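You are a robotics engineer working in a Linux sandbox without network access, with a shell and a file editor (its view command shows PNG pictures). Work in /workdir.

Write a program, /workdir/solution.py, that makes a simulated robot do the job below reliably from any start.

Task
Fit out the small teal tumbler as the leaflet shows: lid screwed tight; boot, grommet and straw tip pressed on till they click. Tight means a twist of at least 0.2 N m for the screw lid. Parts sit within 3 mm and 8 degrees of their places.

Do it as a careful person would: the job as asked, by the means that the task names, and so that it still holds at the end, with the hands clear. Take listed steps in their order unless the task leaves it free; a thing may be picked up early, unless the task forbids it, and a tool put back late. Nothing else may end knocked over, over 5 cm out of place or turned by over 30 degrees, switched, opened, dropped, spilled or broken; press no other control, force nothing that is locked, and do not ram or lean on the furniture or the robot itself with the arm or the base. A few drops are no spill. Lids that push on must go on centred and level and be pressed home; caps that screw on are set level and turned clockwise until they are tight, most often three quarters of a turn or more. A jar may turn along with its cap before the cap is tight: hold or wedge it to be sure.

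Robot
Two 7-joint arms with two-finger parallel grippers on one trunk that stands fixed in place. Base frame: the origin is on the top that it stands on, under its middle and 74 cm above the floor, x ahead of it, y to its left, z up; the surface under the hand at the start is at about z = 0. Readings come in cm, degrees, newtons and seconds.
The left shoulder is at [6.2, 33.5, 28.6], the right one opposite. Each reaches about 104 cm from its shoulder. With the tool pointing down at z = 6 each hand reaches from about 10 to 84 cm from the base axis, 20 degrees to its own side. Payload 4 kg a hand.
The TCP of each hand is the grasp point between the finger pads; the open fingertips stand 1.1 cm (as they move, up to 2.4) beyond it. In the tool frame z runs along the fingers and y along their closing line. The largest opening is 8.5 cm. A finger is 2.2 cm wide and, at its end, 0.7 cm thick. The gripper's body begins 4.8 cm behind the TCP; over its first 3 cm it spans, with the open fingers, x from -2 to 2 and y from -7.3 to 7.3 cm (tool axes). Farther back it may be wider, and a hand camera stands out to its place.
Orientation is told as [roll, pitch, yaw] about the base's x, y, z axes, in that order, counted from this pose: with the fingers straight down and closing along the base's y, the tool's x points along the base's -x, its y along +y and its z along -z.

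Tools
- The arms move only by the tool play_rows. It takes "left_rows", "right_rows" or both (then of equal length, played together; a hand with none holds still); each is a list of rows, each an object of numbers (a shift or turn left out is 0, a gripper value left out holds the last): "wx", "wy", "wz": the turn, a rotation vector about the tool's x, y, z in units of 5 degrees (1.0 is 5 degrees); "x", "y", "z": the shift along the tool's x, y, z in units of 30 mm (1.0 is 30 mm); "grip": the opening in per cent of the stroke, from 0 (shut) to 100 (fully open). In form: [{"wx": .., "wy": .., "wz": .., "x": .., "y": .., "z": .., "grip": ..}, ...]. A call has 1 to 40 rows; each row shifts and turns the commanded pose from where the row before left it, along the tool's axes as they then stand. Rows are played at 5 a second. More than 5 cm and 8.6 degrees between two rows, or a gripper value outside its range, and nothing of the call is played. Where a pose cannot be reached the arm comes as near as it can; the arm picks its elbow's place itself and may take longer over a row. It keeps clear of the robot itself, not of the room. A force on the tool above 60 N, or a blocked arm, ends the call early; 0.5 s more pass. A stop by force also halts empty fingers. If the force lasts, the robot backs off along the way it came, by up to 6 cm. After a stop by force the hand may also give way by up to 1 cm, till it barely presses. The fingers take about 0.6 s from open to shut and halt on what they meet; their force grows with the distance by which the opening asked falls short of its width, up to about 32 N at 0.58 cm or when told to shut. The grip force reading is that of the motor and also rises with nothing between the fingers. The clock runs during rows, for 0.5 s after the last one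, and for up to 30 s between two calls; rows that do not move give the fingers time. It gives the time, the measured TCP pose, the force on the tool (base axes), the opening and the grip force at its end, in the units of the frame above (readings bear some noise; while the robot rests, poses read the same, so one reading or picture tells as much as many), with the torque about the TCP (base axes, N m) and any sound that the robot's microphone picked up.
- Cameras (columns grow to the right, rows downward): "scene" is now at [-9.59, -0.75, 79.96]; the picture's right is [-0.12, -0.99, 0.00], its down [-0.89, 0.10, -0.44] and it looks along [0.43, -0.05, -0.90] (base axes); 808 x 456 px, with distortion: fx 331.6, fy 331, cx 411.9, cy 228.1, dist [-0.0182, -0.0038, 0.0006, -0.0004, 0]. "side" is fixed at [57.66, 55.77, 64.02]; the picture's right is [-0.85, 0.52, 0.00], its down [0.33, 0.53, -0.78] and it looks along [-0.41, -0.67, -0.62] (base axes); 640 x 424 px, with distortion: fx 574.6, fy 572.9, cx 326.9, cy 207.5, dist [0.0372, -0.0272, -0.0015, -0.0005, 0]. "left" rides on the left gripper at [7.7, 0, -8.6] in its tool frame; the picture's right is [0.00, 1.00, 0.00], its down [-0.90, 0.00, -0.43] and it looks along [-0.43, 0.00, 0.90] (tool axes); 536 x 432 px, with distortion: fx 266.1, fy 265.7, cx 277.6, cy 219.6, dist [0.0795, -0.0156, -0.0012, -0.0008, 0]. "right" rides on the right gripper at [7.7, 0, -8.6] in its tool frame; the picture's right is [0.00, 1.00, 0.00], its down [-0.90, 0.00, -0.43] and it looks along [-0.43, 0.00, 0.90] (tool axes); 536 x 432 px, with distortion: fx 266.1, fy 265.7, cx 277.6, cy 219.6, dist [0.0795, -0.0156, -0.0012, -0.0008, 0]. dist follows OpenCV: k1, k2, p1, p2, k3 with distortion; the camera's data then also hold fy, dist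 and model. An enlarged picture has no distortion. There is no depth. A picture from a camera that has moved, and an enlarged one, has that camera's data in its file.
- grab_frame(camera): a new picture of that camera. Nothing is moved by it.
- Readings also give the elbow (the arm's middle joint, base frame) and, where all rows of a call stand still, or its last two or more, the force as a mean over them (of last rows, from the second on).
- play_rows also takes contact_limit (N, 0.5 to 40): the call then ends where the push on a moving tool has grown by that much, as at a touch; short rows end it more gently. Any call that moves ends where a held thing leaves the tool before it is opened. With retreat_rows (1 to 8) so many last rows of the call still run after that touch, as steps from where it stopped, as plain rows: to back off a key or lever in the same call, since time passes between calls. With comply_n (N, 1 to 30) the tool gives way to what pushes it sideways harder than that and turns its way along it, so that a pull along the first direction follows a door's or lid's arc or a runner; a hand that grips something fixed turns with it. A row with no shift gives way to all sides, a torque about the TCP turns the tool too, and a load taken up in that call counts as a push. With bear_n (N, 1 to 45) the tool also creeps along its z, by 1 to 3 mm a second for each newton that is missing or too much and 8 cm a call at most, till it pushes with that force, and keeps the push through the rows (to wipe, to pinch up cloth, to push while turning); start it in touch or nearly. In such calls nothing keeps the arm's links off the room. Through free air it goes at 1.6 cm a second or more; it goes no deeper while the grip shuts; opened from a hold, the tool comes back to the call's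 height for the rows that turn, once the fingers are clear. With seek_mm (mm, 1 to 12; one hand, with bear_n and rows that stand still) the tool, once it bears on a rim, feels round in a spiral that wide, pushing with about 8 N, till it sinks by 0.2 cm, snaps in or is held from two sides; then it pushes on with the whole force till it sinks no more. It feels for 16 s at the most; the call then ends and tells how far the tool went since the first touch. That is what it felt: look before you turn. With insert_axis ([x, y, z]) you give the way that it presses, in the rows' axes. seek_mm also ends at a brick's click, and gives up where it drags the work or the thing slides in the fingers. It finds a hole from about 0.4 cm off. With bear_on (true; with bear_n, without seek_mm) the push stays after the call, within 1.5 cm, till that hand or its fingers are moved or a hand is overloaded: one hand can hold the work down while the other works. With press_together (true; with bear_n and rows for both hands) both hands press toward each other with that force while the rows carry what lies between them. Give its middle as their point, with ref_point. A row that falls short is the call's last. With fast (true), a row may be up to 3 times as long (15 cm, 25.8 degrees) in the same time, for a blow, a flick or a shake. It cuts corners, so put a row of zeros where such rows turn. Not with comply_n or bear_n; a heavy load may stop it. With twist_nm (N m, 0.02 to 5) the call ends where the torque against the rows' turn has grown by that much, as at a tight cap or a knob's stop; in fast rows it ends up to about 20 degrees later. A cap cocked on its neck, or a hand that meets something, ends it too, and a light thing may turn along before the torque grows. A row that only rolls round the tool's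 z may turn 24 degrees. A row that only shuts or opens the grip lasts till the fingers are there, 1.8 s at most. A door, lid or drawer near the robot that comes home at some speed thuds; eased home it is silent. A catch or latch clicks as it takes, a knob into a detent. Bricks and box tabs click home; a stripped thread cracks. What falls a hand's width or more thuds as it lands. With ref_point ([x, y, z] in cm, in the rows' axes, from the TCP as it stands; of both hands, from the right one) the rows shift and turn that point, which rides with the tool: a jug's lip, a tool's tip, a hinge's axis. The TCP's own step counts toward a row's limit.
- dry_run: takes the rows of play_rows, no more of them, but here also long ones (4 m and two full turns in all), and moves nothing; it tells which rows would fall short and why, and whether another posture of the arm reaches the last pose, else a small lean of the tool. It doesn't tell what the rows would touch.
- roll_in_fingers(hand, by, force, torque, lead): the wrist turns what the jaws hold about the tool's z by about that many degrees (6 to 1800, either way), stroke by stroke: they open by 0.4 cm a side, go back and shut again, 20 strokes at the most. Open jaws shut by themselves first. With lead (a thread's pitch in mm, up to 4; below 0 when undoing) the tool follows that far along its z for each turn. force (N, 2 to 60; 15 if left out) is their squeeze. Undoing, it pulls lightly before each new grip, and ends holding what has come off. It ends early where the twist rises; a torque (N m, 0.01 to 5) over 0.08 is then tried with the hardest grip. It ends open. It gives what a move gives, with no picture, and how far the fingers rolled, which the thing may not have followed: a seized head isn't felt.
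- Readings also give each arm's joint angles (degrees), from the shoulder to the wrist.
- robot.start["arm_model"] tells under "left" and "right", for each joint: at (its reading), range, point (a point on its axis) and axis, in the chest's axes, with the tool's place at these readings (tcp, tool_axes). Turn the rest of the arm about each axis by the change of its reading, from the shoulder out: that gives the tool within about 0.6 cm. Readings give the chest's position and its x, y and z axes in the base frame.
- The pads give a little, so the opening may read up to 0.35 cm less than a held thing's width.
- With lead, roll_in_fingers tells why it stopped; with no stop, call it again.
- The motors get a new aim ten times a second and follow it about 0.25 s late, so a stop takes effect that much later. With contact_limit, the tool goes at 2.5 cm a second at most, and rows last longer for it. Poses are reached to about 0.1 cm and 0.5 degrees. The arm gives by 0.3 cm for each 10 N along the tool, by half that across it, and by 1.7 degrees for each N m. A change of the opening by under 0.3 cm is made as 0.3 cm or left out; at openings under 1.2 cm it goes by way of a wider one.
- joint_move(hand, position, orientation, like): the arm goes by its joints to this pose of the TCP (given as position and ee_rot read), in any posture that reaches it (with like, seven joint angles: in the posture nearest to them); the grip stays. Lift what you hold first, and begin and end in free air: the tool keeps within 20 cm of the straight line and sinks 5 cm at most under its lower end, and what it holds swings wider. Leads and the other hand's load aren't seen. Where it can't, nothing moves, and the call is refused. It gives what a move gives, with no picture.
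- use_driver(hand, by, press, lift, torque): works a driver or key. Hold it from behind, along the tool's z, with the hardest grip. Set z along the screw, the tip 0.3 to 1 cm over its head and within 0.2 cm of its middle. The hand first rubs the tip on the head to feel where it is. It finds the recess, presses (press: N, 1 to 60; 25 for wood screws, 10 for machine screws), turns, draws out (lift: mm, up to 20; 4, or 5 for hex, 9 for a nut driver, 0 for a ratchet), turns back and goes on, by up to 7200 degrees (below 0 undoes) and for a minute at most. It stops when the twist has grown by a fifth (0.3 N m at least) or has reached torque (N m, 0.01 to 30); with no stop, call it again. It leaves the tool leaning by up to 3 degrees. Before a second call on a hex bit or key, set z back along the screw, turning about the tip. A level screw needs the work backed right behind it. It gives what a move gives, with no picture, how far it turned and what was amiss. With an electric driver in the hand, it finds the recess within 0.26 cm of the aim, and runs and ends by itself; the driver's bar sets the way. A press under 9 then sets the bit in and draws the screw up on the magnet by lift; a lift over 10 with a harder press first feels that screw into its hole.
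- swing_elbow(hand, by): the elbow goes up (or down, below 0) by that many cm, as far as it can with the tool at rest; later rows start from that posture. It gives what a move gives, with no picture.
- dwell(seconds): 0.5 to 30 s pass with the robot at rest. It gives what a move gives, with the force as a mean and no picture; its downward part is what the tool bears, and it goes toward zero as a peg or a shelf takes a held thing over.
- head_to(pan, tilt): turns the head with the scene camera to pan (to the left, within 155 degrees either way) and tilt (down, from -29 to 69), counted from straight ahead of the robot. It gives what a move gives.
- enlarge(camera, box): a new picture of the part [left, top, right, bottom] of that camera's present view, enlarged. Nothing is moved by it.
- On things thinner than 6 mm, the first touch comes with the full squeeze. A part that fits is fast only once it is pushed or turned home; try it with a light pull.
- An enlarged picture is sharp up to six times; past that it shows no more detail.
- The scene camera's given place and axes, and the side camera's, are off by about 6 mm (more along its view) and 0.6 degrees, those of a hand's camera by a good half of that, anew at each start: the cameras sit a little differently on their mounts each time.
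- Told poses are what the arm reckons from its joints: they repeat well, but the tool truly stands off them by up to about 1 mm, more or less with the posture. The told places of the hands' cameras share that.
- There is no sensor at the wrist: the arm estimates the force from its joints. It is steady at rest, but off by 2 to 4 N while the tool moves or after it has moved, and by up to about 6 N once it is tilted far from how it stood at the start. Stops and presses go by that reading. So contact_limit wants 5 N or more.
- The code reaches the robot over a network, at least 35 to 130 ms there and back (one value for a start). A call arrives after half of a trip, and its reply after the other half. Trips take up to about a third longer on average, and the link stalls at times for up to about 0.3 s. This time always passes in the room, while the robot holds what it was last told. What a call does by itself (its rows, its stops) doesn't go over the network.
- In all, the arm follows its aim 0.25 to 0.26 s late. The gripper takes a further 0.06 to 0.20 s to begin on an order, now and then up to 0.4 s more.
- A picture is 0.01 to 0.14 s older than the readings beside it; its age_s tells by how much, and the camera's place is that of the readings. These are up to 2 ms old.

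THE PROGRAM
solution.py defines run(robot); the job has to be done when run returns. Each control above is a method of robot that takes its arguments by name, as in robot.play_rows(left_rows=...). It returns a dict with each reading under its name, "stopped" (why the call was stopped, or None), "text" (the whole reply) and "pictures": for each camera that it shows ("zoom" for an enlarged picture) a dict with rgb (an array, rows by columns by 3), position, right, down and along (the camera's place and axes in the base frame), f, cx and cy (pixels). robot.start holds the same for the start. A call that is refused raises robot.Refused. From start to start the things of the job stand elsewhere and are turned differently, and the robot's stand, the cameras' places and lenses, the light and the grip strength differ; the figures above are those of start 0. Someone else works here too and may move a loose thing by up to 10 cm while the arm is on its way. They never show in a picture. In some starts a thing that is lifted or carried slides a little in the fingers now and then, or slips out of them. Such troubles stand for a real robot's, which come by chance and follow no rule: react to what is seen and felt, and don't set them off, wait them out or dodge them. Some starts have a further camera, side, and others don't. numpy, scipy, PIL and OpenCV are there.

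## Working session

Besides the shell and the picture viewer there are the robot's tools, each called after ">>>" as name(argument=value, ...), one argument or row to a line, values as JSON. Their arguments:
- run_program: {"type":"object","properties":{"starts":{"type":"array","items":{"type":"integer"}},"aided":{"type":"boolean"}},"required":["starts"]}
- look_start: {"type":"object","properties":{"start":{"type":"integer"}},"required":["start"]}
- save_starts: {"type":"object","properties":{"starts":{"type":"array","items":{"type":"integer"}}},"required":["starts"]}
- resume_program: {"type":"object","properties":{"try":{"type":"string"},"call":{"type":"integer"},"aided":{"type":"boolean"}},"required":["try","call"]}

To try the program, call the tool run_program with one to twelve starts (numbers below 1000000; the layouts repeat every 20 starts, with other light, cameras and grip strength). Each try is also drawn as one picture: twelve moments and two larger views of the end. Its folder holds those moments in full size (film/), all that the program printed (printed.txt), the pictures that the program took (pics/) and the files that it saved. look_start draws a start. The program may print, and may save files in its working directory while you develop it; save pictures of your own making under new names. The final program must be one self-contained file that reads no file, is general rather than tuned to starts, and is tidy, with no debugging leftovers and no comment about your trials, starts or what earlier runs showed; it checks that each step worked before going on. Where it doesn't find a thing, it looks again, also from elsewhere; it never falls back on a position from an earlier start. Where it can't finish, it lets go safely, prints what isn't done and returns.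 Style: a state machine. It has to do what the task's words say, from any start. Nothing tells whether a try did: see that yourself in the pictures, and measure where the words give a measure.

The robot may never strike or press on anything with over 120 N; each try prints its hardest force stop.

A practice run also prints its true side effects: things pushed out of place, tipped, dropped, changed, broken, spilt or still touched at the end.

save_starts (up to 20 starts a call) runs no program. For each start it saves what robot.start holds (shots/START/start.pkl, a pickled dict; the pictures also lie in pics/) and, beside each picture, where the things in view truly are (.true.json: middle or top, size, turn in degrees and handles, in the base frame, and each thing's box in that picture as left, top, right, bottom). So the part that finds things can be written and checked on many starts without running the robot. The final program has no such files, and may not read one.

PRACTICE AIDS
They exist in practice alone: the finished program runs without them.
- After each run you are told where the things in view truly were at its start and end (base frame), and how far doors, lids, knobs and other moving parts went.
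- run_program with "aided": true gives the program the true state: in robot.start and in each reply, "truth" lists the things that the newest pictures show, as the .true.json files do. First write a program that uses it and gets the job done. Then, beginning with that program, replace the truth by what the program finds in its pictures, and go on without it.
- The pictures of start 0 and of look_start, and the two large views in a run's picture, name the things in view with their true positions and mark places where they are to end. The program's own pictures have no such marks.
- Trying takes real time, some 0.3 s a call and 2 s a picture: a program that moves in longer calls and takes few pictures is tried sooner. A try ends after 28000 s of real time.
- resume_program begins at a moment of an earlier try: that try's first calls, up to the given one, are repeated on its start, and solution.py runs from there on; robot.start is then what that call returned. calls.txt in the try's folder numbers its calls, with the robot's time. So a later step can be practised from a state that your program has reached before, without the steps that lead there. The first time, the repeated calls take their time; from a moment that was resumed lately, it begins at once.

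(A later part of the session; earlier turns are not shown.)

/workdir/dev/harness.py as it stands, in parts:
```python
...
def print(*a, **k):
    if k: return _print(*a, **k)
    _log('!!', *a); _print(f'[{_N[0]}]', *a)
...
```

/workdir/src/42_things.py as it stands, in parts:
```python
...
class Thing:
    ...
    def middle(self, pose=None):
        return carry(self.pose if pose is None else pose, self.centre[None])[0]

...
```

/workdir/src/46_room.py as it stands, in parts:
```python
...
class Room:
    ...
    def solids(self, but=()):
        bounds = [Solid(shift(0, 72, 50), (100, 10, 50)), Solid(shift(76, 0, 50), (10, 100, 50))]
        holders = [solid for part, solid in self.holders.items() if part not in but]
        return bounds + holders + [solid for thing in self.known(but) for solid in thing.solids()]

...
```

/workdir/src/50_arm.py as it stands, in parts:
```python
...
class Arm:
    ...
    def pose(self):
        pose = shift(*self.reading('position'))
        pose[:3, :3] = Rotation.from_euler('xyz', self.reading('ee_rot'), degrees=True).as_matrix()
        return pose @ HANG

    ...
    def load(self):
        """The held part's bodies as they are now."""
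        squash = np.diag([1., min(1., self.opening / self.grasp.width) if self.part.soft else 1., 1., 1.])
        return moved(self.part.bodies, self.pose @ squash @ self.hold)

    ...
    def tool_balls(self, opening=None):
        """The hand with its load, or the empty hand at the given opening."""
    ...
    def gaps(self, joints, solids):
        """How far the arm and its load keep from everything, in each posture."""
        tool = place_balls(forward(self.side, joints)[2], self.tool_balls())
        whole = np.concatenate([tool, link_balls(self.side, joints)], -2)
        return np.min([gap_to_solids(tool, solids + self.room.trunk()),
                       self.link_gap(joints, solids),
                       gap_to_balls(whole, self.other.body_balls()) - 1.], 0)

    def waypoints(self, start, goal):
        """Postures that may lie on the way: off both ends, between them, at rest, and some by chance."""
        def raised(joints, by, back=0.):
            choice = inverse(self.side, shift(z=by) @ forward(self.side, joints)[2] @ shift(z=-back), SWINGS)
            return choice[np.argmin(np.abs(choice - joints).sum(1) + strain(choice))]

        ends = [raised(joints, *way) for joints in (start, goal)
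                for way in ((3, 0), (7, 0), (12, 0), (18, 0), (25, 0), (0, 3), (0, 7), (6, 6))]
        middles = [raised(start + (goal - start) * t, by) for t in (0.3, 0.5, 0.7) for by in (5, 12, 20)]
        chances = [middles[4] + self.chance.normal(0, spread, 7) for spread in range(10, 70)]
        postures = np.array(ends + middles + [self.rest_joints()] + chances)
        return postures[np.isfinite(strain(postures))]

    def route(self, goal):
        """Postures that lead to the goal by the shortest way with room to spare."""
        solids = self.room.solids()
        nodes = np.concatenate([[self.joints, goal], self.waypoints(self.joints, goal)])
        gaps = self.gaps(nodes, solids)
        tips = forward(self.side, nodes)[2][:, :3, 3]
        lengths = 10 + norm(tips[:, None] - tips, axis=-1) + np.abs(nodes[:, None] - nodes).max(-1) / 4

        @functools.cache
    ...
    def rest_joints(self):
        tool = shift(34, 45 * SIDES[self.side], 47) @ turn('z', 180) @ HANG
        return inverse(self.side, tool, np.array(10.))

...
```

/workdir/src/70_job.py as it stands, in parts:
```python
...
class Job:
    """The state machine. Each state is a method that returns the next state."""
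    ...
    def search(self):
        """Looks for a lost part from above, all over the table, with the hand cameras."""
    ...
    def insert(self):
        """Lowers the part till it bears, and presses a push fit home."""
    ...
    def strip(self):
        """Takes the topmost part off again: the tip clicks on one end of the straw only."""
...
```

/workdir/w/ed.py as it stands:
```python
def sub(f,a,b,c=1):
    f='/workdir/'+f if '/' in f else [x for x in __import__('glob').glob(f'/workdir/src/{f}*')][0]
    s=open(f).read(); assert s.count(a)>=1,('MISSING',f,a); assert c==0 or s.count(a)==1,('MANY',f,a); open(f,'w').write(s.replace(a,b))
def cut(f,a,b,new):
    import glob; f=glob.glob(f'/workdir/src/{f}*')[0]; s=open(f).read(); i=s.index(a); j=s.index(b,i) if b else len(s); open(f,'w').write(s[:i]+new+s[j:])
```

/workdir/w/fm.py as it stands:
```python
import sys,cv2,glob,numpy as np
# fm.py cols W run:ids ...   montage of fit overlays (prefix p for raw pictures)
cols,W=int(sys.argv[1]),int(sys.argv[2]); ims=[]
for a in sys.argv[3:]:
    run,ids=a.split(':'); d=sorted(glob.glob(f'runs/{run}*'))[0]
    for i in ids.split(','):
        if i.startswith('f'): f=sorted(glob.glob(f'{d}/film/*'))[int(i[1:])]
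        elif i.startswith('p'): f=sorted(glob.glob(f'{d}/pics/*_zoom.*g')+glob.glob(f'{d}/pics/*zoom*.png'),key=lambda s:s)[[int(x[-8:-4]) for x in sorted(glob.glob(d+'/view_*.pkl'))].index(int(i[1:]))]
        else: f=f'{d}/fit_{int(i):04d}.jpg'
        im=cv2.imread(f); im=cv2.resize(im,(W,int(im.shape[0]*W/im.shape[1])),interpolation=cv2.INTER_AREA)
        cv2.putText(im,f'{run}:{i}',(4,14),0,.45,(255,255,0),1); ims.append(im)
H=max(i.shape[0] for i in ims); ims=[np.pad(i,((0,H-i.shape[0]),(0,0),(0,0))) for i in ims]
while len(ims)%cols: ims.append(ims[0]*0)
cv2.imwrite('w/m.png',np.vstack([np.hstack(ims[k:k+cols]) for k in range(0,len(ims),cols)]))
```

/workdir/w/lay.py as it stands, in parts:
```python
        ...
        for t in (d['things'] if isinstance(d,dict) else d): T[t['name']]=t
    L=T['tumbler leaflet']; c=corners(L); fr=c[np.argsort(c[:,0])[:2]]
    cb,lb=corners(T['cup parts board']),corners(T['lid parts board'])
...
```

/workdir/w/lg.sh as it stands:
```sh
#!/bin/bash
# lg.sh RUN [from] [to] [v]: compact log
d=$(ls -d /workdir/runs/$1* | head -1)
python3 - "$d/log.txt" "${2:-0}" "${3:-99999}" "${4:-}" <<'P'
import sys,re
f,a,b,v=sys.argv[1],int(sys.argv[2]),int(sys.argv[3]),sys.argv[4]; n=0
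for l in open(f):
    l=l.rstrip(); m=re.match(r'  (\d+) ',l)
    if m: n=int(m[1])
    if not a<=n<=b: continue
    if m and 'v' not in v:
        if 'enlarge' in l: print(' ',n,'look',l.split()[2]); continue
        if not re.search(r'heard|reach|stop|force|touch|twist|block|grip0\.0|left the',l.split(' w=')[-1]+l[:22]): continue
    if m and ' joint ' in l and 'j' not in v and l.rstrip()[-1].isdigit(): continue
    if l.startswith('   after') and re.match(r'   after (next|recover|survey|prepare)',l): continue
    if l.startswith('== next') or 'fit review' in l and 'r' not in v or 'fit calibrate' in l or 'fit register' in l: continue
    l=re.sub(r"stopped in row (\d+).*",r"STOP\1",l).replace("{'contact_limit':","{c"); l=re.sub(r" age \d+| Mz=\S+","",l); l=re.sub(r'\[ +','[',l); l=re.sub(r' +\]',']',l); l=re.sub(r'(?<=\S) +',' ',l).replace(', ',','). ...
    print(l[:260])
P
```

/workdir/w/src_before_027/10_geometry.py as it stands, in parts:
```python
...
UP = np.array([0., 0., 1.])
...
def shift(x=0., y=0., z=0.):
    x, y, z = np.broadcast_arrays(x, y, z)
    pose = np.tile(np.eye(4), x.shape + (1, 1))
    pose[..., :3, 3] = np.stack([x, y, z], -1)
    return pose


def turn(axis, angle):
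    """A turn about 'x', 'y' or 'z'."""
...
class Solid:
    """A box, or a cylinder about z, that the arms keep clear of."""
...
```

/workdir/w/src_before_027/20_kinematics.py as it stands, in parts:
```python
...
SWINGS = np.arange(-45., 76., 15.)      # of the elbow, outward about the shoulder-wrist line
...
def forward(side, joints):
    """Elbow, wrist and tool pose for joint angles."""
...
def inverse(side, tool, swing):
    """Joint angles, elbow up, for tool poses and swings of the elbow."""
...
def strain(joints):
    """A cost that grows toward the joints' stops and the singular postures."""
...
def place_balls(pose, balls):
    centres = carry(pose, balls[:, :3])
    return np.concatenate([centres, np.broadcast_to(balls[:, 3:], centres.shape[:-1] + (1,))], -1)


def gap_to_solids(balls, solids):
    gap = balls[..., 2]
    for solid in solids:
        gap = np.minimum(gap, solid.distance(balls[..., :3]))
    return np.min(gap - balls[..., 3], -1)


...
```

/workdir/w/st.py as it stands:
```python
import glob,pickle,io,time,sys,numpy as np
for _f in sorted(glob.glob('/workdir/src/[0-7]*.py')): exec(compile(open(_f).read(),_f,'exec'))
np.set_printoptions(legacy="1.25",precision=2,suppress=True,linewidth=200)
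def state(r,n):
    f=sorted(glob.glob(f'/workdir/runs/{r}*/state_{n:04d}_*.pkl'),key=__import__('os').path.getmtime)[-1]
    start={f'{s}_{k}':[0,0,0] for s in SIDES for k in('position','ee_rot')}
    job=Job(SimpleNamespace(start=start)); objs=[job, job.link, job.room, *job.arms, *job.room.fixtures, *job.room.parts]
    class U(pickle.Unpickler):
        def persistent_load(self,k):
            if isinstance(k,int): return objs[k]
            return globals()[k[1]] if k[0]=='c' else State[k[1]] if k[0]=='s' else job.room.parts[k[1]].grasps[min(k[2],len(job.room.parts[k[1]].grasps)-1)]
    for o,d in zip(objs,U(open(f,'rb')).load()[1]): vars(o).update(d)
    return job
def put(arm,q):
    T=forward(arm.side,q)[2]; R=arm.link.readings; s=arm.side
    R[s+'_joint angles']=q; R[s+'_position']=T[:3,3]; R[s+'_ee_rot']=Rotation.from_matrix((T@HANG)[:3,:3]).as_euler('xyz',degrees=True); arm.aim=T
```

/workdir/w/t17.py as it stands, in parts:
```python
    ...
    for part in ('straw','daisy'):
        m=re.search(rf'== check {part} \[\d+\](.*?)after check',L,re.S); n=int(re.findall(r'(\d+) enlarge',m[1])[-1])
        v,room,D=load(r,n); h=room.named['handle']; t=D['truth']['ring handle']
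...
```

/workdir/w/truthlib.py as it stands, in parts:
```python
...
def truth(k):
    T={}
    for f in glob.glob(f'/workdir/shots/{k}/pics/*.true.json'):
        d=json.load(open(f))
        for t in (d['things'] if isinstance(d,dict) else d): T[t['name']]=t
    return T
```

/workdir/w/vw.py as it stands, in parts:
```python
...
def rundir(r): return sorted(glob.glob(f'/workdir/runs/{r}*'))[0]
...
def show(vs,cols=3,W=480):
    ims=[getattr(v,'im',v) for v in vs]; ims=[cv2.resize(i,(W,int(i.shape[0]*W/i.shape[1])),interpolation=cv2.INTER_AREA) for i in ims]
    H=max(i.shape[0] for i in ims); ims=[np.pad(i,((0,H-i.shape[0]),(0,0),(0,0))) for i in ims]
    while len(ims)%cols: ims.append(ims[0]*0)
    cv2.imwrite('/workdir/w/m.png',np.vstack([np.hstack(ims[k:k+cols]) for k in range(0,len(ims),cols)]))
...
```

```bash
cd /workdir; w/lg.sh 028 645 657 vj | cut -c1-210; python3 w/fm.py 3 530 028:648 028:656 028:573; ls runs/028*/film
```

```text
  645 enlarge left [233,175,322,246]
     fit look_for:daisy score 0.91 shown 1.00 step [0.04 0.04 -0.08] [0.06 0.04 0.17]
     look_for 0.85 daisy at [38.86 -7.01 0.57] err [-0.14 0.09 -0.03] tilt 0.0/0
     fit settled:daisy score 0.91 shown 1.00 step [-0. -0. 0.01] [0. -0. 0.02]
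   after inspect cpu 7.4: daisy at [38.87 -7.01 0.56] err [-0.13 0.09 -0.04] tilt 0.0/0
== pick daisy [645]
  646 l grip5.1 t=1082.0 p=[39.03,-7.0,8.63] r=[0.0,-0.2,30.0] F=[0.2,-0.4,0.2] w=5.08 T[39.0,-7.1,0.6]/0 T[21.9,-1.5,6.8]/0
  647 l joint t=1084.2 p=[38.86,-7.04,4.68] r=[0.0,-0.1,-0.2] F=[1.2,-0.2,0.7] w=5.08 T[39.0,-7.1,0.6]/0 T[21.9,-1.5,6.8]/0
  648 enlarge left [190,170,368,314]
     fit pick:daisy score 0.84 shown 1.00 step [0.02 0.05 -0.] [-0. 0. -0.01]
  649 l n2 t=1085.4 p=[38.88,-6.93,4.7] r=[0.0,-0.1,-0.1] F=[1.2,-0.5,0.6] w=5.08 T[39.0,-7.1,0.6]/0 T[21.9,-1.5,6.8]/0
  650 l n6 t=1087.2 p=[38.87,-6.97,2.53] r=[0.0,-0.1,-0.1] F=[1.0,-0.9,0.4] w=5.08 T[39.0,-7.1,0.6]/0 T[21.9,-1.5,6.8]/0 {c 7}
  651 l grip0.0 t=1088.2 p=[38.85,-6.94,2.64] r=[0.0,-0.1,-0.1] F=[0.5,-0.1,2.0] w=2.4 T[39.0,-7.0,0.6]/6 T[21.9,-1.5,6.8]/0
  652 l n9 t=1090.6 p=[38.87,-6.96,6.56] r=[0.0,-0.1,-0.1] F=[2.0,-0.4,-1.4] w=2.36 T[39.1,-7.0,4.6]/6 T[21.9,-1.5,6.8]/0 {c 15}
   after pick cpu 0.3: daisy at [38.89 -6.96 4.59] err [-0.21 0.04 -0.01] tilt 0.0/6
== line_up daisy [652]
  653 l joint t=1092.5 p=[33.23,-6.93,18.02] r=[-1.3,3.5,5.4] F=[0.7,-1.5,-1.0] w=2.36 T[33.3,-7.0,16.0]/6 T[21.9,-1.5,6.8]/0
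  654 l joint t=1094.4 p=[21.89,-1.44,26.07] r=[0.1,-0.1,15.1] F=[0.3,-0.3,-1.4] w=2.36 T[22.0,-1.4,24.1]/6 T[21.9,-1.5,6.8]/0
  655 l n2 t=1095.4 p=[21.89,-1.46,26.05] r=[0.1,-0.1,15.0] F=[0.2,-0.4,-1.4] w=2.36 T[22.0,-1.4,24.1]/6 T[21.9,-1.5,6.8]/0
  656 enlarge left [183,164,373,316]
     fit see_hold score 0.24 shown 0.74 step [-0.07 -0.05 -0.] [-0.31 -0.71 0.32]
     fit see_hold score 0.26 shown 0.73 step [-0.17 -0.04 0.11] [0.34 -3.9 0.58]
     fit see_hold score 0.21 shown 0.81 step [0.54 -0.16 -0.79] [-2.24 -17.84 2.39]
     fit see_hold score 0.22 shown 0.76 step [-0.07 -0.22 -0.37] [0.02 -10.41 6.21]
     fit see_hold score 0.40 shown 0.71 step [-0.36 -0.07 -0.72] [-4.34 -4.81 -3.33]
     fit see_hold score 0.24 shown 0.69 step [-0.28 -0. -0.17] [-11.65 15.6 -9.71]
     fit cup_shift score 0.75 shown 0.39 step [-0.17 0.11 -0.] [-0. -0. -0.]
     fit see_lean score 0.75 shown 0.36 step [0. -0. -0.] [-0.32 2.7 0.]
     held daisy at [22.15 -1.45 24.83] err [0.15 -0.05 0.73] tilt 45.2/6 | top straw at [21.57 -1.38 10.1] err [-0.23 0.12 -0.] tilt 0.9/0
  657 l n8 t=1098.2 p=[20.67,-1.5,21.49] r=[-0.7,-45.4,10.1] F=[1.7,-1.4,2.0] w=2.32 T[22.2,-1.3,20.2]/45 T[21.9,-1.5,6.8]/0
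   after line_up cpu 0.6: daisy at [21.71 -1.39 20.82] err [-0.49 -0.09 0.62] tilt 0.1/45
!! daisy: it slipped out of the fingers
== recover daisy [657]
00_0s.png
01_50s.png
02_127s.png
03_202s.png
04_393s.png
05_594s.png
06_814s.png
07_918s.png
08_1225s.png
09_1378s.png
10_1621s.png
11_1769s.png
```

View /workdir/w/m.png

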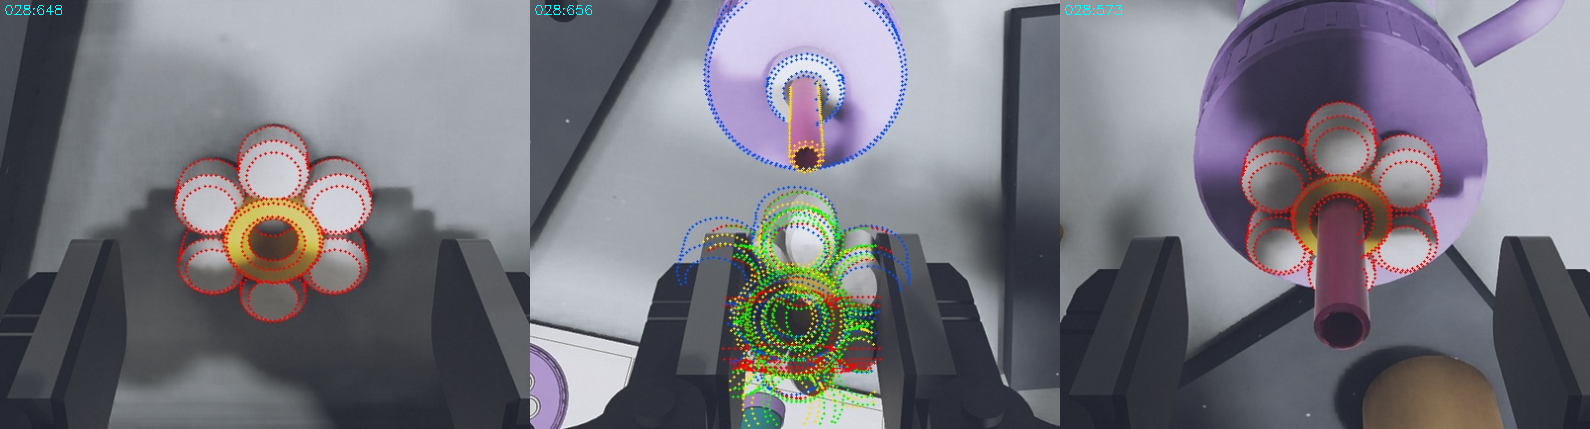

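```bash
cd /workdir; python3 - <<'EOF'
import glob,re
for f in sorted(glob.glob('runs/0*/log.txt')):
    st=None
    for l in open(f):
        if l.startswith('== '): st=l.split()[1:3]
        if st and st[1]=='daisy' and st[0] in('pick','hand_over') and 'grip0.0' in l:
            m=re.search(r'p=(\[.*?\]) r=(\[.*?\]).* w=(\S+) (T\[.*?\]/\d+)?',l)
            if m and (abs(float(m[3])-3.52)>.05 or m[4] and '3.2]' not in m[4]): print(f[5:18],st[0],m[1],m[2],m[3],m[4])
EOF
w/lg.sh 028 700 760 | cut -c1-210 | grep -v "board\|look scene\|tip" | head -60
```

```text
022_start101/ pick [20.32, -10.75, 4.89] [-0.2, 0.2, 14.1] 3.53 T[20.4, -10.8, 3.3]/5
023_start105/ pick [22.01, -19.9, 4.9] [0.1, -0.2, -38.3] 3.51 T[22.2, -20.0, 3.3]/5
023_start108/ pick [20.69, -19.56, 4.9] [0.1, 0.0, 24.9] 3.52 T[20.7, -19.5, 3.3]/6
023_start108/ pick [22.91, 1.06, 17.36] [0.2, 0.0, 76.5] 3.52 T[22.9, 1.1, 15.3]/3
023_start108/ pick [23.2, 0.99, 17.13] [0.1, 0.1, 143.4] 3.52 T[23.0, 1.1, 15.3]/1
024_start209/ pick [25.98, -20.34, 4.89] [0.0, 0.1, 19.6] 3.51 T[25.9, -20.4, 3.3]/5
026_start300/ pick [24.06, -16.87, 4.91] [0.1, 0.0, 12.4] 3.52 T[23.8, -16.9, 3.3]/6
026_start300/ pick [24.06, -16.86, 8.89] [0.1, 0.0, 12.4] 0.0 T[23.8, -16.9, 3.2]/0
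026_start301/ pick [26.75, 6.32, 17.0] [0.2, 20.1, 90.4] 3.52 T[26.7, 5.7, 15.3]/2
026_start301/ pick [26.84, 5.77, 17.04] [-0.2, 0.1, -109.8] 3.52 T[26.8, 5.7, 15.3]/1
026_start303/ pick [19.32, -20.73, 4.89] [0.0, -0.2, 74.6] 3.53 T[19.3, -20.9, 3.3]/5
026_start305/ pick [22.26, -20.21, 4.84] [0.0, -0.1, -38.4] 3.51 T[22.1, -20.1, 3.3]/6
027_start320/ pick [23.74, -16.72, 4.92] [-0.2, -0.1, 72.6] 3.52 T[23.7, -16.8, 3.3]/6
028_start320/ pick [23.77, -16.74, 4.9] [0.2, 0.0, 72.6] 3.52 T[23.7, -16.8, 3.3]/5
028_start320/ pick [21.58, -1.52, 17.28] [-0.2, -0.2, 74.9] 3.52 T[21.6, -1.5, 15.3]/3
028_start320/ pick [38.85, -6.94, 2.64] [0.0, -0.1, -0.1] 2.4 T[39.0, -7.0, 0.6]/6
== survey daisy [700]
     look_for 0.43 daisy at [35.15 11.99 0.57] err [0.45 0.19 -1.33] tilt 4.3/95
     look_for 0.63 daisy at [49.23 -21.35 1.73] err [14.53 -33.15 -0.17] tilt 94.5/95
     fit settled:daisy score 0.59 shown 1.00 step [-0.02 -0.01 -0.] [-0. 0. 0.43]
== inspect daisy [709]
  714 look right
     fit look_for:daisy score 0.19 shown 1.00 step [0.47 0.37 0.] [0.03 0.02 7.21]
     look_for 0.17 daisy at [47.18 -21.83 1.71] err [12.48 -33.63 -0.19] tilt 90.0/95
     fit look_for:daisy score 0.19 shown 1.00 step [0.47 0.37 0.] [0.03 0.02 7.21]
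     look_for 0.26 daisy at [46.25 -20.78 1.85] err [11.55 -32.58 -0.05] tilt 77.0/95
   after inspect cpu 12.2: daisy: none
!! daisy: it is not where it was seen
== recover daisy [714]
== survey daisy [716]
     look_for 0.43 daisy at [34.11 11.75 2.39] err [-0.59 -0.05 0.49] tilt 8.3/95
     look_for 0.73 daisy at [45.84 -20.56 1.74] err [11.14 -32.36 -0.16] tilt 95.2/95
     fit settled:daisy score 0.72 shown 1.00 step [-0.01 0.01 -0.] [-0. 0. -0.01]
== inspect daisy [725]
  734 look left
     fit look_for:daisy score 0.18 shown 1.00 step [0.69 -0.49 -0.21] [-0.01 0.03 -7.55]
     look_for 0.18 daisy at [46.16 -20.14 1.56] err [11.46 -31.94 -0.34] tilt 74.3/95
     fit look_for:daisy score 0.18 shown 1.00 step [0.69 -0.49 -0.21] [-0.01 0.03 -7.55]
     look_for 0.44 daisy at [45.49 -13.79 1.72] err [10.79 -25.59 -0.18] tilt 73.8/95
  735 look left
     fit look_for:daisy score 0.08 shown 1.00 step [0.46 0.34 0.03] [0.01 0.05 2.04]
     look_for 0.16 daisy at [45.67 -11.54 2.] err [10.97 -23.34 0.1] tilt 85.5/95
   after inspect cpu 19.1: daisy: none
!! daisy: it is not where it was seen
== recover daisy [735]
== survey daisy [737]
   REFUSED joint_move {hand: left,position: [-3.7,35.9,110.6],orientation: [176.5,45.4,-18.4],like: [-21.9,-34.8,57.1,45.0,-94.8,74.7,23.2]} [array([6.6,3.4,35.1,31.6,-82.6,78.5,24.3]),array([-90. ,4.3,-72. ,75
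!! daisy: joint_move was refused: it found no way there; nothing moved
== recover daisy [740]
== survey daisy [742]
     look_for 0.40 daisy at [33.58 11.71 3.14] err [-1.12 -0.09 1.24] tilt 0.0/95
     look_for 0.78 daisy at [46.28 20.62 1.75] err [11.58 8.82 -0.15] tilt 84.7/95
     fit settled:daisy score 0.55 shown 1.00 step [-0. -0.01 -0.] [0. 0. 0.29]
== inspect daisy [750]
   REFUSED joint_move {hand: right,position: [-4.4,-45.5,77.5],orientation: [87.4,10.7,-50.8],like: [29.9,-58.3,30.7,42.3,-25.4,114.8,97.5]} [array([-92.7,4.1,-74. ,75.4,4. ,103.3,19.8]),array([17.3,-33.2,-21.6
   after inspect cpu 0.8: daisy at [46.28 20.62 1.75] err [11.58 8.82 -0.15] tilt 84.7/95
!! daisy: joint_move was refused: it found no way there; nothing moved
== recover daisy [752]
== survey daisy [754]
```

```bash
cd /workdir; sed -n '645,653p' runs/028*/calls.txt | cut -c1-150; grep -n "def fingertip" -A6 src/20*; grep -n "def gap_to_solids" -A8 src/20*; grep -h " joint " runs/02[3-8]*/log.txt | python3 -c "
import sys,re
n=w=0
for l in sys.stdin:
    m=re.search(r'p=\[(.*?)\]',l)
    if m:
        x,y,z=map(float,m[1].split(',')); n+=1
        if x<8 or z>62: w+=1; print(l[:70].strip())
print(n,w)" | tail -30; grep -c REFUSED runs/02[3-8]*/log.txt | grep -v ':0'
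```

```text
645 1077.4 s enlarge
646 1082.0 s play_rows
647 1084.2 s joint_move
648 1084.3 s enlarge
649 1085.4 s play_rows
650 1087.2 s play_rows
651 1088.2 s play_rows
652 1090.6 s play_rows
653 1092.5 s joint_move
60:def fingertip(opening):
61-    """How far the fingertips stand beyond the TCP."""
62-    return 1.1 + 5.715 * (np.sqrt(1 - (opening / 11.43 - 0.1) ** 2) - 0.766)
63-
64-
65-def hand_balls(opening):
66-    """Balls (x, y, z, radius in the tool frame) that cover the gripper and the wrist."""
93:def gap_to_solids(balls, solids):
94-    gap = balls[..., 2]
95-    for solid in solids:
96-        gap = np.minimum(gap, solid.distance(balls[..., :3]))
97-    return np.min(gap - balls[..., 3], -1)
98-
99-
100-def gap_to_balls(balls, others):
101-    a, b = balls[..., :3], others[..., :3]
2 l joint t=5.2 p=[27.55, -15.16, 86.65] r=[-81.3, 8.0, -10.4] F=[-0
3 l joint t=7.6 p=[44.36, 1.68, 71.19] r=[-47.8, 35.6, 42.7] F=[-1.5
210 r joint t=334.5 p=[32.94, -39.09, 62.58] r=[-8.9, 35.1, 150.6] F
211 r joint t=336.6 p=[24.8, -44.38, 72.04] r=[-50.6, 38.8, 119.6] F
2 l joint t=5.5 p=[51.3, 7.59, 70.23] r=[-61.3, 32.9, 19.9] F=[-1.8,
3 l joint t=8.1 p=[37.34, 15.48, 91.12] r=[-90.4, 31.3, 4.6] F=[-2.6
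4 l joint t=10.7 p=[44.94, 22.29, 75.09] r=[-32.7, 63.7, 76.1] F=[-2
301 r joint t=553.2 p=[29.47, -6.95, 78.42] r=[-49.8, 59.3, -144.2]
302 r joint t=556.1 p=[7.39, -10.66, 96.8] r=[134.3, 80.7, 75.4] F=[
303 r joint t=558.8 p=[30.92, 5.31, 71.81] r=[-71.7, 34.2, -138.4] F
331 r joint t=614.9 p=[52.95, -19.29, 63.3] r=[-17.3, 28.6, 169.9] F
332 r joint t=617.7 p=[41.65, -54.7, 80.14] r=[-53.3, 44.8, 127.7] F
333 r joint t=620.2 p=[40.39, -49.21, 75.96] r=[-37.2, 44.6, 141.0]
334 r joint t=622.7 p=[41.22, -45.34, 68.21] r=[-19.0, 36.7, 155.9]
865 l joint t=1757.4 p=[35.86, 19.59, 81.52] r=[53.0, -0.2, -130.6]
866 l joint t=1760.0 p=[42.42, 28.22, 69.81] r=[35.7, 10.0, -136.8]
2 l joint t=5.5 p=[51.33, 7.53, 70.23] r=[-61.2, 32.8, 20.0] F=[-1.6
3 l joint t=8.1 p=[37.31, 15.51, 91.13] r=[-90.3, 31.2, 4.6] F=[-2.4
4 l joint t=10.7 p=[45.01, 22.35, 75.12] r=[-32.7, 63.7, 76.0] F=[-2
729 l joint t=1331.4 p=[46.73, -4.22, 69.28] r=[-10.6, 44.3, 122.7]
739 l joint t=1365.8 p=[45.52, -28.84, 63.11] r=[44.0, 55.4, 131.5]
740 l joint t=1368.2 p=[45.55, 17.12, 98.31] r=[109.7, 79.9, -119.6]
743 l joint t=1372.4 p=[52.95, 27.23, 77.53] r=[37.7, 57.8, -175.5]
752 r joint t=1415.4 p=[13.84, -24.43, 73.55] r=[51.0, 16.9, -93.9]
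755 r joint t=1419.4 p=[27.5, -22.7, 64.37] r=[34.5, 8.4, -123.7] F=
5163 25
runs/025_start212/log.txt:1
runs/026_start305/log.txt:2
runs/028_start320/log.txt:2
```

```bash
cd /workdir; grep -l "^  3 l joint.*, 9[0-9]\.[0-9]*\] r" runs/02[3-8]*/log.txt; cat src/20_kinematics.py | sed -n 1,58p; cat > w/t19.py <<'EOF'
exec(open('/workdir/w/st.py').read())
for r,n,side in (('028',737,0),('028',750,1)):
    job=state(r,n); arm=job.arms[side]
    print(arm.joints, arm.pose[:3,3], arm.rest_joints())
    if side==0:
        way=np.linspace(arm.joints,arm.rest_joints(),12)
        print(arm.gaps(way,job.room.solids())); print(forward(arm.side,way)[2][:,:3,3])
        print([forward(arm.side,q)[2][:3,3] for q in arm.route(arm.rest_joints())])
EOF
python3 w/t19.py
```

```text
runs/024_start202/log.txt
runs/025_start202/log.txt
# --------------------------------------------------------------------------- the arms' build

SIDES = {'left': 1., 'right': -1.}
UPPER_ARM, FOREARM, HAND = 42.08, 31.45, 30.95
JOINT_RANGE = np.array([175., 126., 175., 145., 175., 117., 175.])
JOINT_RESERVE = np.array([25., 15., 25., 8., 25., 12., 25.])
SWINGS = np.arange(-45., 76., 15.)      # of the elbow, outward about the shoulder-wrist line
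STROKE = 8.5
PAD_WIDTH, PAD_LENGTH, PAD_THICKNESS = 2.2, 3.75, 0.7


def shoulder(side):
    return np.array([6., 33. * SIDES[side], 28.58])


def forward(side, joints):
    """Elbow, wrist and tool pose for joint angles."""
    s, q = SIDES[side], np.moveaxis(joints, -1, 0)
    upper = shift(*shoulder(side)) @ turn('z', -s * q[0]) @ turn('y', q[1])
    upper = upper @ shift(0, 1.18 * s, UPPER_ARM)
    fore = upper @ turn('z', s * q[2]) @ turn('y', q[3]) @ shift(0, -1.28 * s, FOREARM)
    tool = fore @ turn('z', s * q[4]) @ turn('y', q[5]) @ turn('z', s * q[6] + 180)
    return upper[..., :3, 3], fore[..., :3, 3], tool @ shift(z=HAND)


def inverse(side, tool, swing):
    """Joint angles, elbow up, for tool poses and swings of the elbow."""
    s, swing = SIDES[side], np.radians(swing)[..., None]
    wrist = tool[..., :3, 3] - HAND * tool[..., :3, 2] - shoulder(side) + 0 * swing
    reach = wrist
    for _ in range(3):
        along = unit(reach)
        length = np.clip(norm(reach, axis=-1, keepdims=True),
                         15., UPPER_ARM + FOREARM - 0.01)
        lift = np.arccos((UPPER_ARM ** 2 + length ** 2 - FOREARM ** 2) / (2 * UPPER_ARM * length))
        up = unit(UP - along * along[..., 2:])
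        across = np.cos(swing) * up + np.sin(swing) * s * np.cross(up, along)
        upper = np.cos(lift) * along + np.sin(lift) * across
        q1, q2 = azimuth(upper), between(upper, UP)
        first = turn('z', q1) @ turn('y', q2)
        fore = np.einsum('...ji,...j->...i', first[..., :3, :3], along * length - UPPER_ARM * upper)
        q3, q4 = azimuth(fore), between(fore, UP)
        second = first @ turn('z', q3) @ turn('y', q4)
        reach = wrist - 1.18 * s * first[..., :3, 1] + 1.28 * s * second[..., :3, 1]
    rest = np.swapaxes(second[..., :3, :3], -1, -2) @ tool[..., :3, :3]
    q5, q6 = azimuth(rest[..., 2]), between(rest[..., 2], UP)
    q7 = np.degrees(np.arctan2(-rest[..., 2, 1], rest[..., 2, 0]))
    return np.stack([-s * q1, q2, s * q3, q4, s * q5, q6, s * q7], -1)


def strain(joints):
    """A cost that grows toward the joints' stops and the singular postures."""
    room = JOINT_RANGE - np.abs(joints)
    cost = np.sum(np.maximum(0, 1 - room / JOINT_RESERVE) ** 2, -1)
    for joint, least in ((1, 25.), (3, 45.), (5, 20.)):
        cost = cost + 2 * np.maximum(0, 1 - joints[..., joint] / least) ** 2
    return np.where((room.min(-1) < 2) | (joints[..., 3] < 15), np.inf, cost)

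[ 48.5  59.2 -16.   41.   14.   81.1 -29. ] [ 45.82 -20.53  14.64] [-94.71   5.51 -78.42  75.29   5.55 103.54  17.64]
[ 2.97  0.42 -1.02 -3.49 -3.76 -2.09  1.11  5.3   9.9  11.29 10.36  9.57]
[[ 45.82 -20.56  14.6 ]
 [ 51.98 -12.59  19.29]
 [ 56.29  -3.94  24.06]
 [ 58.67   4.99  28.74]
 [ 59.13  13.73  33.17]
 [ 57.83  21.82  37.19]
 [ 55.06  28.89  40.64]
 [ 51.25  34.66  43.43]
 [ 46.84  39.04  45.47]
 [ 42.28  42.07  46.73]
 [ 37.92  43.96  47.22]
 [ 33.99  44.97  47.  ]]
[array([ 45.49, -28.89,  63.15]), array([-47.27,   0.43,  83.89]), array([48.2 , 37.87, 49.94]), array([33.99, 44.97, 47.  ])]
[-90.    4.3 -72.   75.2   4.4 103.6  19.4] [ 34.03 -44.99  46.98] [-94.71   5.51 -78.42  75.29   5.55 103.54  17.64]
```

```bash
cd /workdir; cat > w/e29.py <<'EOF'
import sys; sys.path.insert(0,'/workdir/w')
from ed import *
cut('50',"    def waypoints(self, start, goal):","    def route(self, goal):",'''    def waypoints(self, start, goal):
        """Postures that may lie on the way: off both ends, between them, at rest, and some by chance."""
        def nearby(joints, by, back=0.):
            choice = inverse(self.side, shift(*by) @ forward(self.side, joints)[2] @ shift(z=-back), SWINGS)
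            return choice[np.argmin(np.abs(choice - joints).sum(1) + strain(choice))]

        ends = [nearby(joints, up * UP, back) for joints in (start, goal)
                for up, back in ((3, 0), (7, 0), (12, 0), (18, 0), (25, 0), (0, 3), (0, 7), (6, 6))]
        middles = [nearby(start + (goal - start) * t, up * UP) for t in (0.3, 0.5, 0.7) for up in (5, 12, 20)]
        chances = [nearby(start + (goal - start) * t, self.chance.uniform((-30, -15, -5), (8, 15, 25)))
                   for t in np.linspace(0, 1, 40)]
        chances += [middles[4] + self.chance.normal(0, spread, 7) for spread in range(10, 50)]
        postures = np.array(ends + middles + [self.rest_joints()] + chances)
        tips = forward(self.side, postures)[2][:, :3, 3]
        return postures[np.isfinite(strain(postures)) & (tips[:, 0] > 10) & (tips[:, 2] < 75)]

''')
EOF
python3 w/e29.py; cat > w/t19.py <<'EOF'
exec(open('/workdir/w/st.py').read())
job=state('028',737); arm=job.arms[0]
print([forward(arm.side,q)[2][:3,3] for q in arm.route(arm.rest_joints())])
import os
for f in sorted(glob.glob('/workdir/shots/*/start.pkl'),key=lambda f:int(f.split('/')[-2])):
    S=pickle.load(open(f,'rb')); job=Job(SimpleNamespace(start=S)); out=[]
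    for arm in job.arms:
        try: R=arm.route(arm.rest_joints()); out.append([np.round(forward(arm.side,q)[2][:3,3]).tolist() for q in R[:-1]]); put(arm,R[-1])
        except Trouble as t: out.append(t)
    print(f.split('/')[-2],out)
EOF
python3 w/t19.py; sed -n 1,8p runs/025_start202/log.txt | cut -c1-150
```

```text
[array([48.42,  5.73, 34.16]), array([33.99, 44.97, 47.  ])]
0 [[], []]
1 [[], []]
2 [[], []]
3 [[], []]
4 [[], []]
5 [[], []]
6 [[], []]
7 [[], []]
8 [[], []]
9 [[], []]
10 [[], []]
11 [[[39.0, 32.0, 54.0]], []]
12 [[], []]
13 [[], []]
14 [[], []]
15 [[], []]
16 [[], []]
17 [[], []]
18 [[], []]
19 [[], []]
== prepare boot [0]
  1 l joint t=2.8 p=[54.88, -0.14, 46.78] r=[-29.5, 18.3, 21.3] F=[-0.9, 1.0, -0.4] Mz=0.06 w=8.51 T[27.3, -13.4, 1.3]/0 T[40.0, 1.9, 4.6]/90  
  2 l joint t=5.5 p=[51.33, 7.53, 70.23] r=[-61.2, 32.8, 20.0] F=[-1.6, 2.8, -0.3] Mz=-0.15 w=8.51 T[27.3, -13.4, 1.3]/0 T[40.0, 1.9, 4.6]/90  
  3 l joint t=8.1 p=[37.31, 15.51, 91.13] r=[-90.3, 31.2, 4.6] F=[-2.4, 2.4, -0.2] Mz=-0.06 w=8.51 T[27.3, -13.4, 1.3]/0 T[40.0, 1.9, 4.6]/90  
  4 l joint t=10.7 p=[45.01, 22.35, 75.12] r=[-32.7, 63.7, 76.0] F=[-2.9, 0.9, -0.1] Mz=0.05 w=8.51 T[27.3, -13.4, 1.3]/0 T[40.0, 1.9, 4.6]/90  
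  5 l joint t=13.2 p=[43.03, 32.18, 57.8] r=[16.4, 33.0, 147.9] F=[-1.2, 1.1, 1.3] Mz=-0.1 w=8.51 T[27.3, -13.4, 1.3]/0 T[40.0, 1.9, 4.6]/90  
  6 l joint t=15.8 p=[33.98, 45.0, 47.01] r=[0.2, 0.2, 179.8] F=[1.1, 0.2, -0.7] Mz=0.01 w=8.51 T[27.3, -13.4, 1.3]/0 T[40.0, 1.9, 4.6]/90  
  7 r joint t=18.8 p=[37.08, -46.36, 36.62] r=[1.3, 0.4, 45.6] F=[1.2, -0.1, -1.2] Mz=0.13 w=8.51 T[27.3, -13.4, 1.3]/0 T[40.0, 1.9, 4.6]/90  
```

```bash
cd /workdir; cat > w/t20.py <<'EOF'
exec(open('/workdir/w/st.py').read())
import json
for f in sorted(glob.glob('/workdir/shots/*/start.pkl'),key=lambda f:int(f.split('/')[-2])):
    S=pickle.load(open(f,'rb')); job=Job(SimpleNamespace(start=S)); out=[]
    T={t['name']:t for j in glob.glob(f[:-9]+'pics/*.true.json') for t in (lambda d: d if isinstance(d,list) else d['things'])(json.load(open(j)))}
    L=T['tumbler leaflet']; room=job.room
    lf=room.leaflet; lf.pose=turn('z',L['yaw']+90); lf.pose=shift(*(np.array(L['centre'])-lf.middle())*(1,1,0))@lf.pose
    solids=lf.solids()+[Solid(shift(z=9),(100,100,9))]
    for arm in job.arms:
        pose=lf.pose; lf.pose=None
        R=[arm.joints]+arm.route(arm.rest_joints()); way=np.concatenate([np.linspace(a,b,30) for a,b in zip(R,R[1:])])
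        g=gap_to_solids(place_balls(forward(arm.side,way)[2],arm.tool_balls()),solids); out+= [arm.pose[:3,3],f'{g[0]:.1f} {g.min():.1f}']; put(arm,R[-1]); lf.pose=pose
    print(f.split('/')[-2],*out)
EOF
python3 w/t20.py
```

```text
0 [45.83  4.32 25.6 ] 6.5 6.5 [ 37.07 -27.19  33.62] 14.5 14.5
1 [43.04 16.17 31.97] 12.9 12.9 [ 44.45 -11.76  24.53] 5.4 5.4
2 [37.19 -5.58 25.96] 6.8 6.8 [ 39.24 -49.    29.37] 10.3 10.3
3 [54.07  5.93 28.8 ] 4.0 4.0 [ 40.66 -36.09  31.78] 12.7 12.7
4 [37.55 -1.89 24.1 ] 5.0 5.0 [ 47.11 -53.57  33.09] 14.0 13.7
5 [36.77  8.33 34.19] 15.1 15.1 [ 48.59 -37.89  24.36] 5.2 2.8
6 [37.5  -3.14 34.61] 15.5 15.5 [ 49.36 -56.8   25.35] 6.2 6.2
7 [45.91  2.28 24.19] 5.1 5.1 [ 41.56 -52.89  32.8 ] 13.7 13.7
8 [53.72  8.18 29.28] 5.7 5.7 [ 46.12 -28.74  30.29] 11.2 11.2
9 [44.73 10.92 26.02] 6.9 6.9 [ 42.89 -33.45  31.79] 12.7 12.7
10 [54.08  5.05 30.95] 10.0 9.9 [ 45.24 -30.14  32.52] 13.4 13.4
11 [53.99 -5.85 28.14] 8.4 8.1 [ 46.6  -58.4   25.27] 6.2 6.2
12 [36.8   8.07 34.07] 15.0 15.0 [ 46.34 -28.38  34.31] 15.2 15.2
13 [37.63  1.73 24.76] 5.7 5.7 [ 43.32 -32.94  29.39] 10.3 10.3
14 [46.67 41.5  32.04] 11.9 11.9 [45.19 -8.5  30.25] 11.1 11.0
15 [44.45 11.91 30.65] 11.6 11.6 [ 46.16 -28.68  25.03] 5.9 5.9
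16 [36.84  7.76 33.18] 14.0 14.0 [ 46.25 -28.52  33.57] 14.5 14.5
17 [45.85  3.35 25.31] 6.2 6.2 [ 43.3  -32.9   29.85] 10.8 10.8
18 [53.62  8.8  26.71] 7.6 7.6 [ 44.15 -31.76  24.12] 5.0 5.0
19 [44.85  9.96 32.22] 13.1 13.1 [ 53.02 -35.48  28.44] 9.4 8.5
```

```bash
cd /workdir; cat > solution.py <<'EOF'
def run(robot):
    def P(rows, **k):
        r = robot.play_rows(left_rows=rows, **k)
        t = [t for t in r.get('truth', []) if t['name'] == 'daisy topper']
        return r, f"p={r['left_position']} w={r['left_opening']} F={r['left_force']} " + (f"{t[0]['centre']} tilt {t[0]['tilt']} yaw {t[0]['yaw']}" if t else '')
    def trial(name, *stages):
        for w in stages: r, s = P([{'grip': w / 8.5 * 100}])
        print(name, s); r, s = P([{'grip': 60.}, {'x': 0.}, {'x': 0.}]); print('    open', s)
    trial('A', 0)
    trial('A', 0)
    trial('two-stage', 3.8, 0)
    trial('two-stage', 3.2, 0)
    P([{'z': .2 / 3}, {'x': 0.}])
    trial('lower', 0)
    trial('lower', 0)
    P([{'z': .15 / 3}, {'x': 0.}])
    trial('lower2', 0)
    P([{'z': -.6 / 3}, {'x': 0.}])
    trial('higher', 0)
    trial('higher two-stage', 3.8, 0)
    trial('higher two-stage', 3.3, 0)
EOF
```

```text
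(no output)
```

>>> resume_program(
  try="028_start320",
  call=650,
  aided=true,
)

```text
start 320: the program ran to its end; ended at 1125 s after 27 calls; force stops 0; side effects: none; picture: runs/029_start320/film.png
truly, at the start (base frame, cm): silicone boot middle [21.5, -1.5, 1.3], turned -82.0 degrees; ring handle middle [23.3, 15.6, 5.9], turned -69.0 degrees; seal ring middle [20.2, 25.0, 2.9], turned -69.0 degrees; drinking straw middle [32.9, -24.4, 9.1], turned -108.0 degrees; daisy topper middle [23.8, -16.8, 3.2], turned -108.0 degrees; small teal tumbler middle [35.5, 17.6, 4.6], turned -57.0 degrees; screw lid middle [32.1, -15.8, 2.8], turned -73.0 degrees; straw grommet middle [25.5, -11.6, 2.0], turned -108.0 degrees; straw tip middle [22.1, -22.1, 3.9], turned -108.0 degrees; tumbler leaflet middle [54.3, -0.3, 13.3], turned -91.0 degrees; cup parts board middle [27.6, 21.1, 4.6], turned -69.0 degrees; mica tub middle [61.5, -62.0, 3.5], turned -74.0 degrees; lid parts board middle [29.5, -18.6, 1.7], turned -108.0 degrees
truly, at the end (base frame, cm): silicone boot middle [21.7, -1.3, 1.3], turned -127.0 degrees; ring handle middle [20.4, -1.6, 8.4], turned -164.0 degrees; drinking straw middle [33.6, -4.3, 1.4], turned -169.0 degrees; daisy topper middle [38.9, -7.0, 0.6], turned -60.0 degrees; small teal tumbler middle [21.7, -1.3, 6.8], turned -105.0 degrees; screw lid middle [21.7, -1.3, 12.8], turned -138.0 degrees; straw grommet middle [21.7, -1.3, 14.0], turned -97.0 degrees; straw tip middle [35.3, -5.0, 0.6], turned -180.0 degrees; lid parts board middle [29.5, -18.6, 1.7], turned -108.0 degrees; tumbler leaflet middle [54.3, -0.3, 13.3], turned -91.0 degrees; cup parts board middle [27.6, 21.1, 4.6], turned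 -69.0 degrees
A p=[38.93, -6.95, 2.54] w=2.4 F=[1.5, -0.7, 0.7] [38.8, -6.9, 0.6] tilt 5 yaw -60.0
    open p=[38.93, -6.95, 2.54] w=5.08 F=[1.5, -0.8, 0.5] [38.8, -6.9, 0.6] tilt 0 yaw -60.0
A p=[38.95, -6.96, 2.59] w=2.32 F=[1.5, -0.7, 1.6] [38.8, -7.0, 0.6] tilt 2 yaw -60.0
    open p=[38.95, -6.96, 2.59] w=5.12 F=[1.2, -0.7, 0.1] [38.8, -7.0, 0.6] tilt 0 yaw -60.0
two-stage p=[38.91, -6.93, 2.58] w=2.32 F=[1.6, -0.5, 0.2] [38.9, -6.9, 0.6] tilt 2 yaw -60.0
    open p=[38.91, -6.93, 2.58] w=5.12 F=[1.4, -0.5, -0.2] [38.9, -6.9, 0.6] tilt 0 yaw -60.0
two-stage p=[38.92, -6.94, 2.59] w=2.36 F=[1.5, -0.6, 0.0] [38.9, -6.9, 0.6] tilt 1 yaw -60.0
    open p=[38.92, -6.94, 2.58] w=5.12 F=[1.5, -0.6, -0.1] [38.9, -7.0, 0.6] tilt 0 yaw -60.0
lower p=[38.92, -6.99, 2.43] w=2.36 F=[1.0, -0.5, 0.9] [38.9, -7.0, 0.6] tilt 1 yaw -60.0
    open p=[38.88, -6.95, 2.38] w=5.12 F=[0.9, -0.6, -0.7] [38.9, -7.0, 0.6] tilt 0 yaw -60.0
lower p=[38.89, -7.01, 2.4] w=2.4 F=[0.4, -0.9, 1.7] [38.9, -7.0, 0.6] tilt 1 yaw -60.0
    open p=[38.92, -6.93, 2.35] w=5.08 F=[0.5, -0.9, -0.1] [38.9, -7.0, 0.6] tilt 0 yaw -60.0
lower2 p=[39.0, -6.94, 2.41] w=2.32 F=[1.1, 0.1, 4.1] [39.0, -6.9, 0.6] tilt 2 yaw -60.0
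    open p=[38.97, -6.92, 2.41] w=5.08 F=[0.7, -1.7, -0.5] [39.0, -6.9, 0.6] tilt 0 yaw -60.0
higher p=[38.91, -6.96, 2.8] w=2.36 F=[0.0, -0.8, -0.7] [39.0, -7.0, 0.6] tilt 2 yaw -60.0
    open p=[38.91, -6.96, 2.8] w=5.12 F=[0.1, -0.7, -0.7] [39.0, -7.0, 0.6] tilt 0 yaw -60.0
higher two-stage p=[38.93, -6.97, 2.82] w=2.32 F=[-0.3, -0.8, 0.1] [39.0, -7.0, 0.6] tilt 0 yaw -60.0
    open p=[38.93, -6.97, 2.82] w=5.08 F=[-0.3, -0.7, -0.9] [39.0, -7.0, 0.6] tilt 0 yaw -60.0
higher two-stage p=[38.88, -6.96, 2.82] w=2.36 F=[-0.2, -0.6, 0.0] [38.9, -7.0, 0.6] tilt 1 yaw -60.0
    open p=[38.88, -6.96, 2.82] w=5.16 F=[-0.2, -0.6, -0.3] [38.9, -7.0, 0.6] tilt 0 yaw -60.0
```

```bash
cd /workdir; cat > w/t21.py <<'EOF'
exec(open('/workdir/w/vw.py').read())
v,room,D=load('028',656); import re
L=open(rundir('027_start320')+'/log.txt').read(); i=L.index('== line_up daisy'); n=int(re.search(r'  (\d+) enlarge',L[i:])[1])
v2,_,_=load('027_start320',n)
show([v.im,v2.im],2,760)
EOF
python3 w/t21.py; python3 - <<'EOF'
import glob,re
# tool yaw against the daisy's yaw at each first pick
for f in sorted(glob.glob('/workdir/runs/02[2-7]*/log.txt'))[:60]:
    st=None
    for l in open(f):
        if l.startswith('== '): st=l.split()[1:3]
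        if st and st[1]=='daisy' and st[0] in('pick','hand_over') and 'grip0.0' in l:
            m=re.search(r'r=\[.*?, .*?, (.*?)\].* w=(\S+)',l); print(f[14:26],m[1],m[2],end=' | ')
EOF
```

```text
022_start101 14.1 3.53 | 022_start103 134.5 3.53 | 022_start116 -29.3 3.53 | 023_start104 94.8 3.51 | 023_start105 -38.3 3.51 | 023_start108 24.9 3.52 | 023_start108 76.5 3.52 | 023_start108 143.4 3.52 | 023_start111 -39.5 3.53 | 023_start115 86.2 3.53 | 023_start116 -29.5 3.53 | 024_start202 33.1 3.53 | 024_start206 91.6 3.53 | 024_start207 92.1 3.53 | 024_start209 19.6 3.51 | 024_start210 76.4 3.51 | 024_start212 63.6 3.53 | 024_start214 14.2 3.53 | 024_start218 14.9 3.54 | 025_start202 33.7 3.53 | 025_start212 4.2 3.53 | 025_start213 13.7 3.53 | 025_start217 -21.5 3.51 | 026_start300 12.4 3.52 | 026_start300 12.4 0.0 | 026_start300 -167.3 3.52 | 026_start301 14.5 3.52 | 026_start301 90.4 3.52 | 026_start301 -109.8 3.52 | 026_start303 74.6 3.53 | 026_start305 -38.4 3.51 | 026_start311 -159.6 3.51 | 026_start319 31.5 3.52 | 027_start320 72.6 3.52 | 027_start325 21.8 3.55 | 
```

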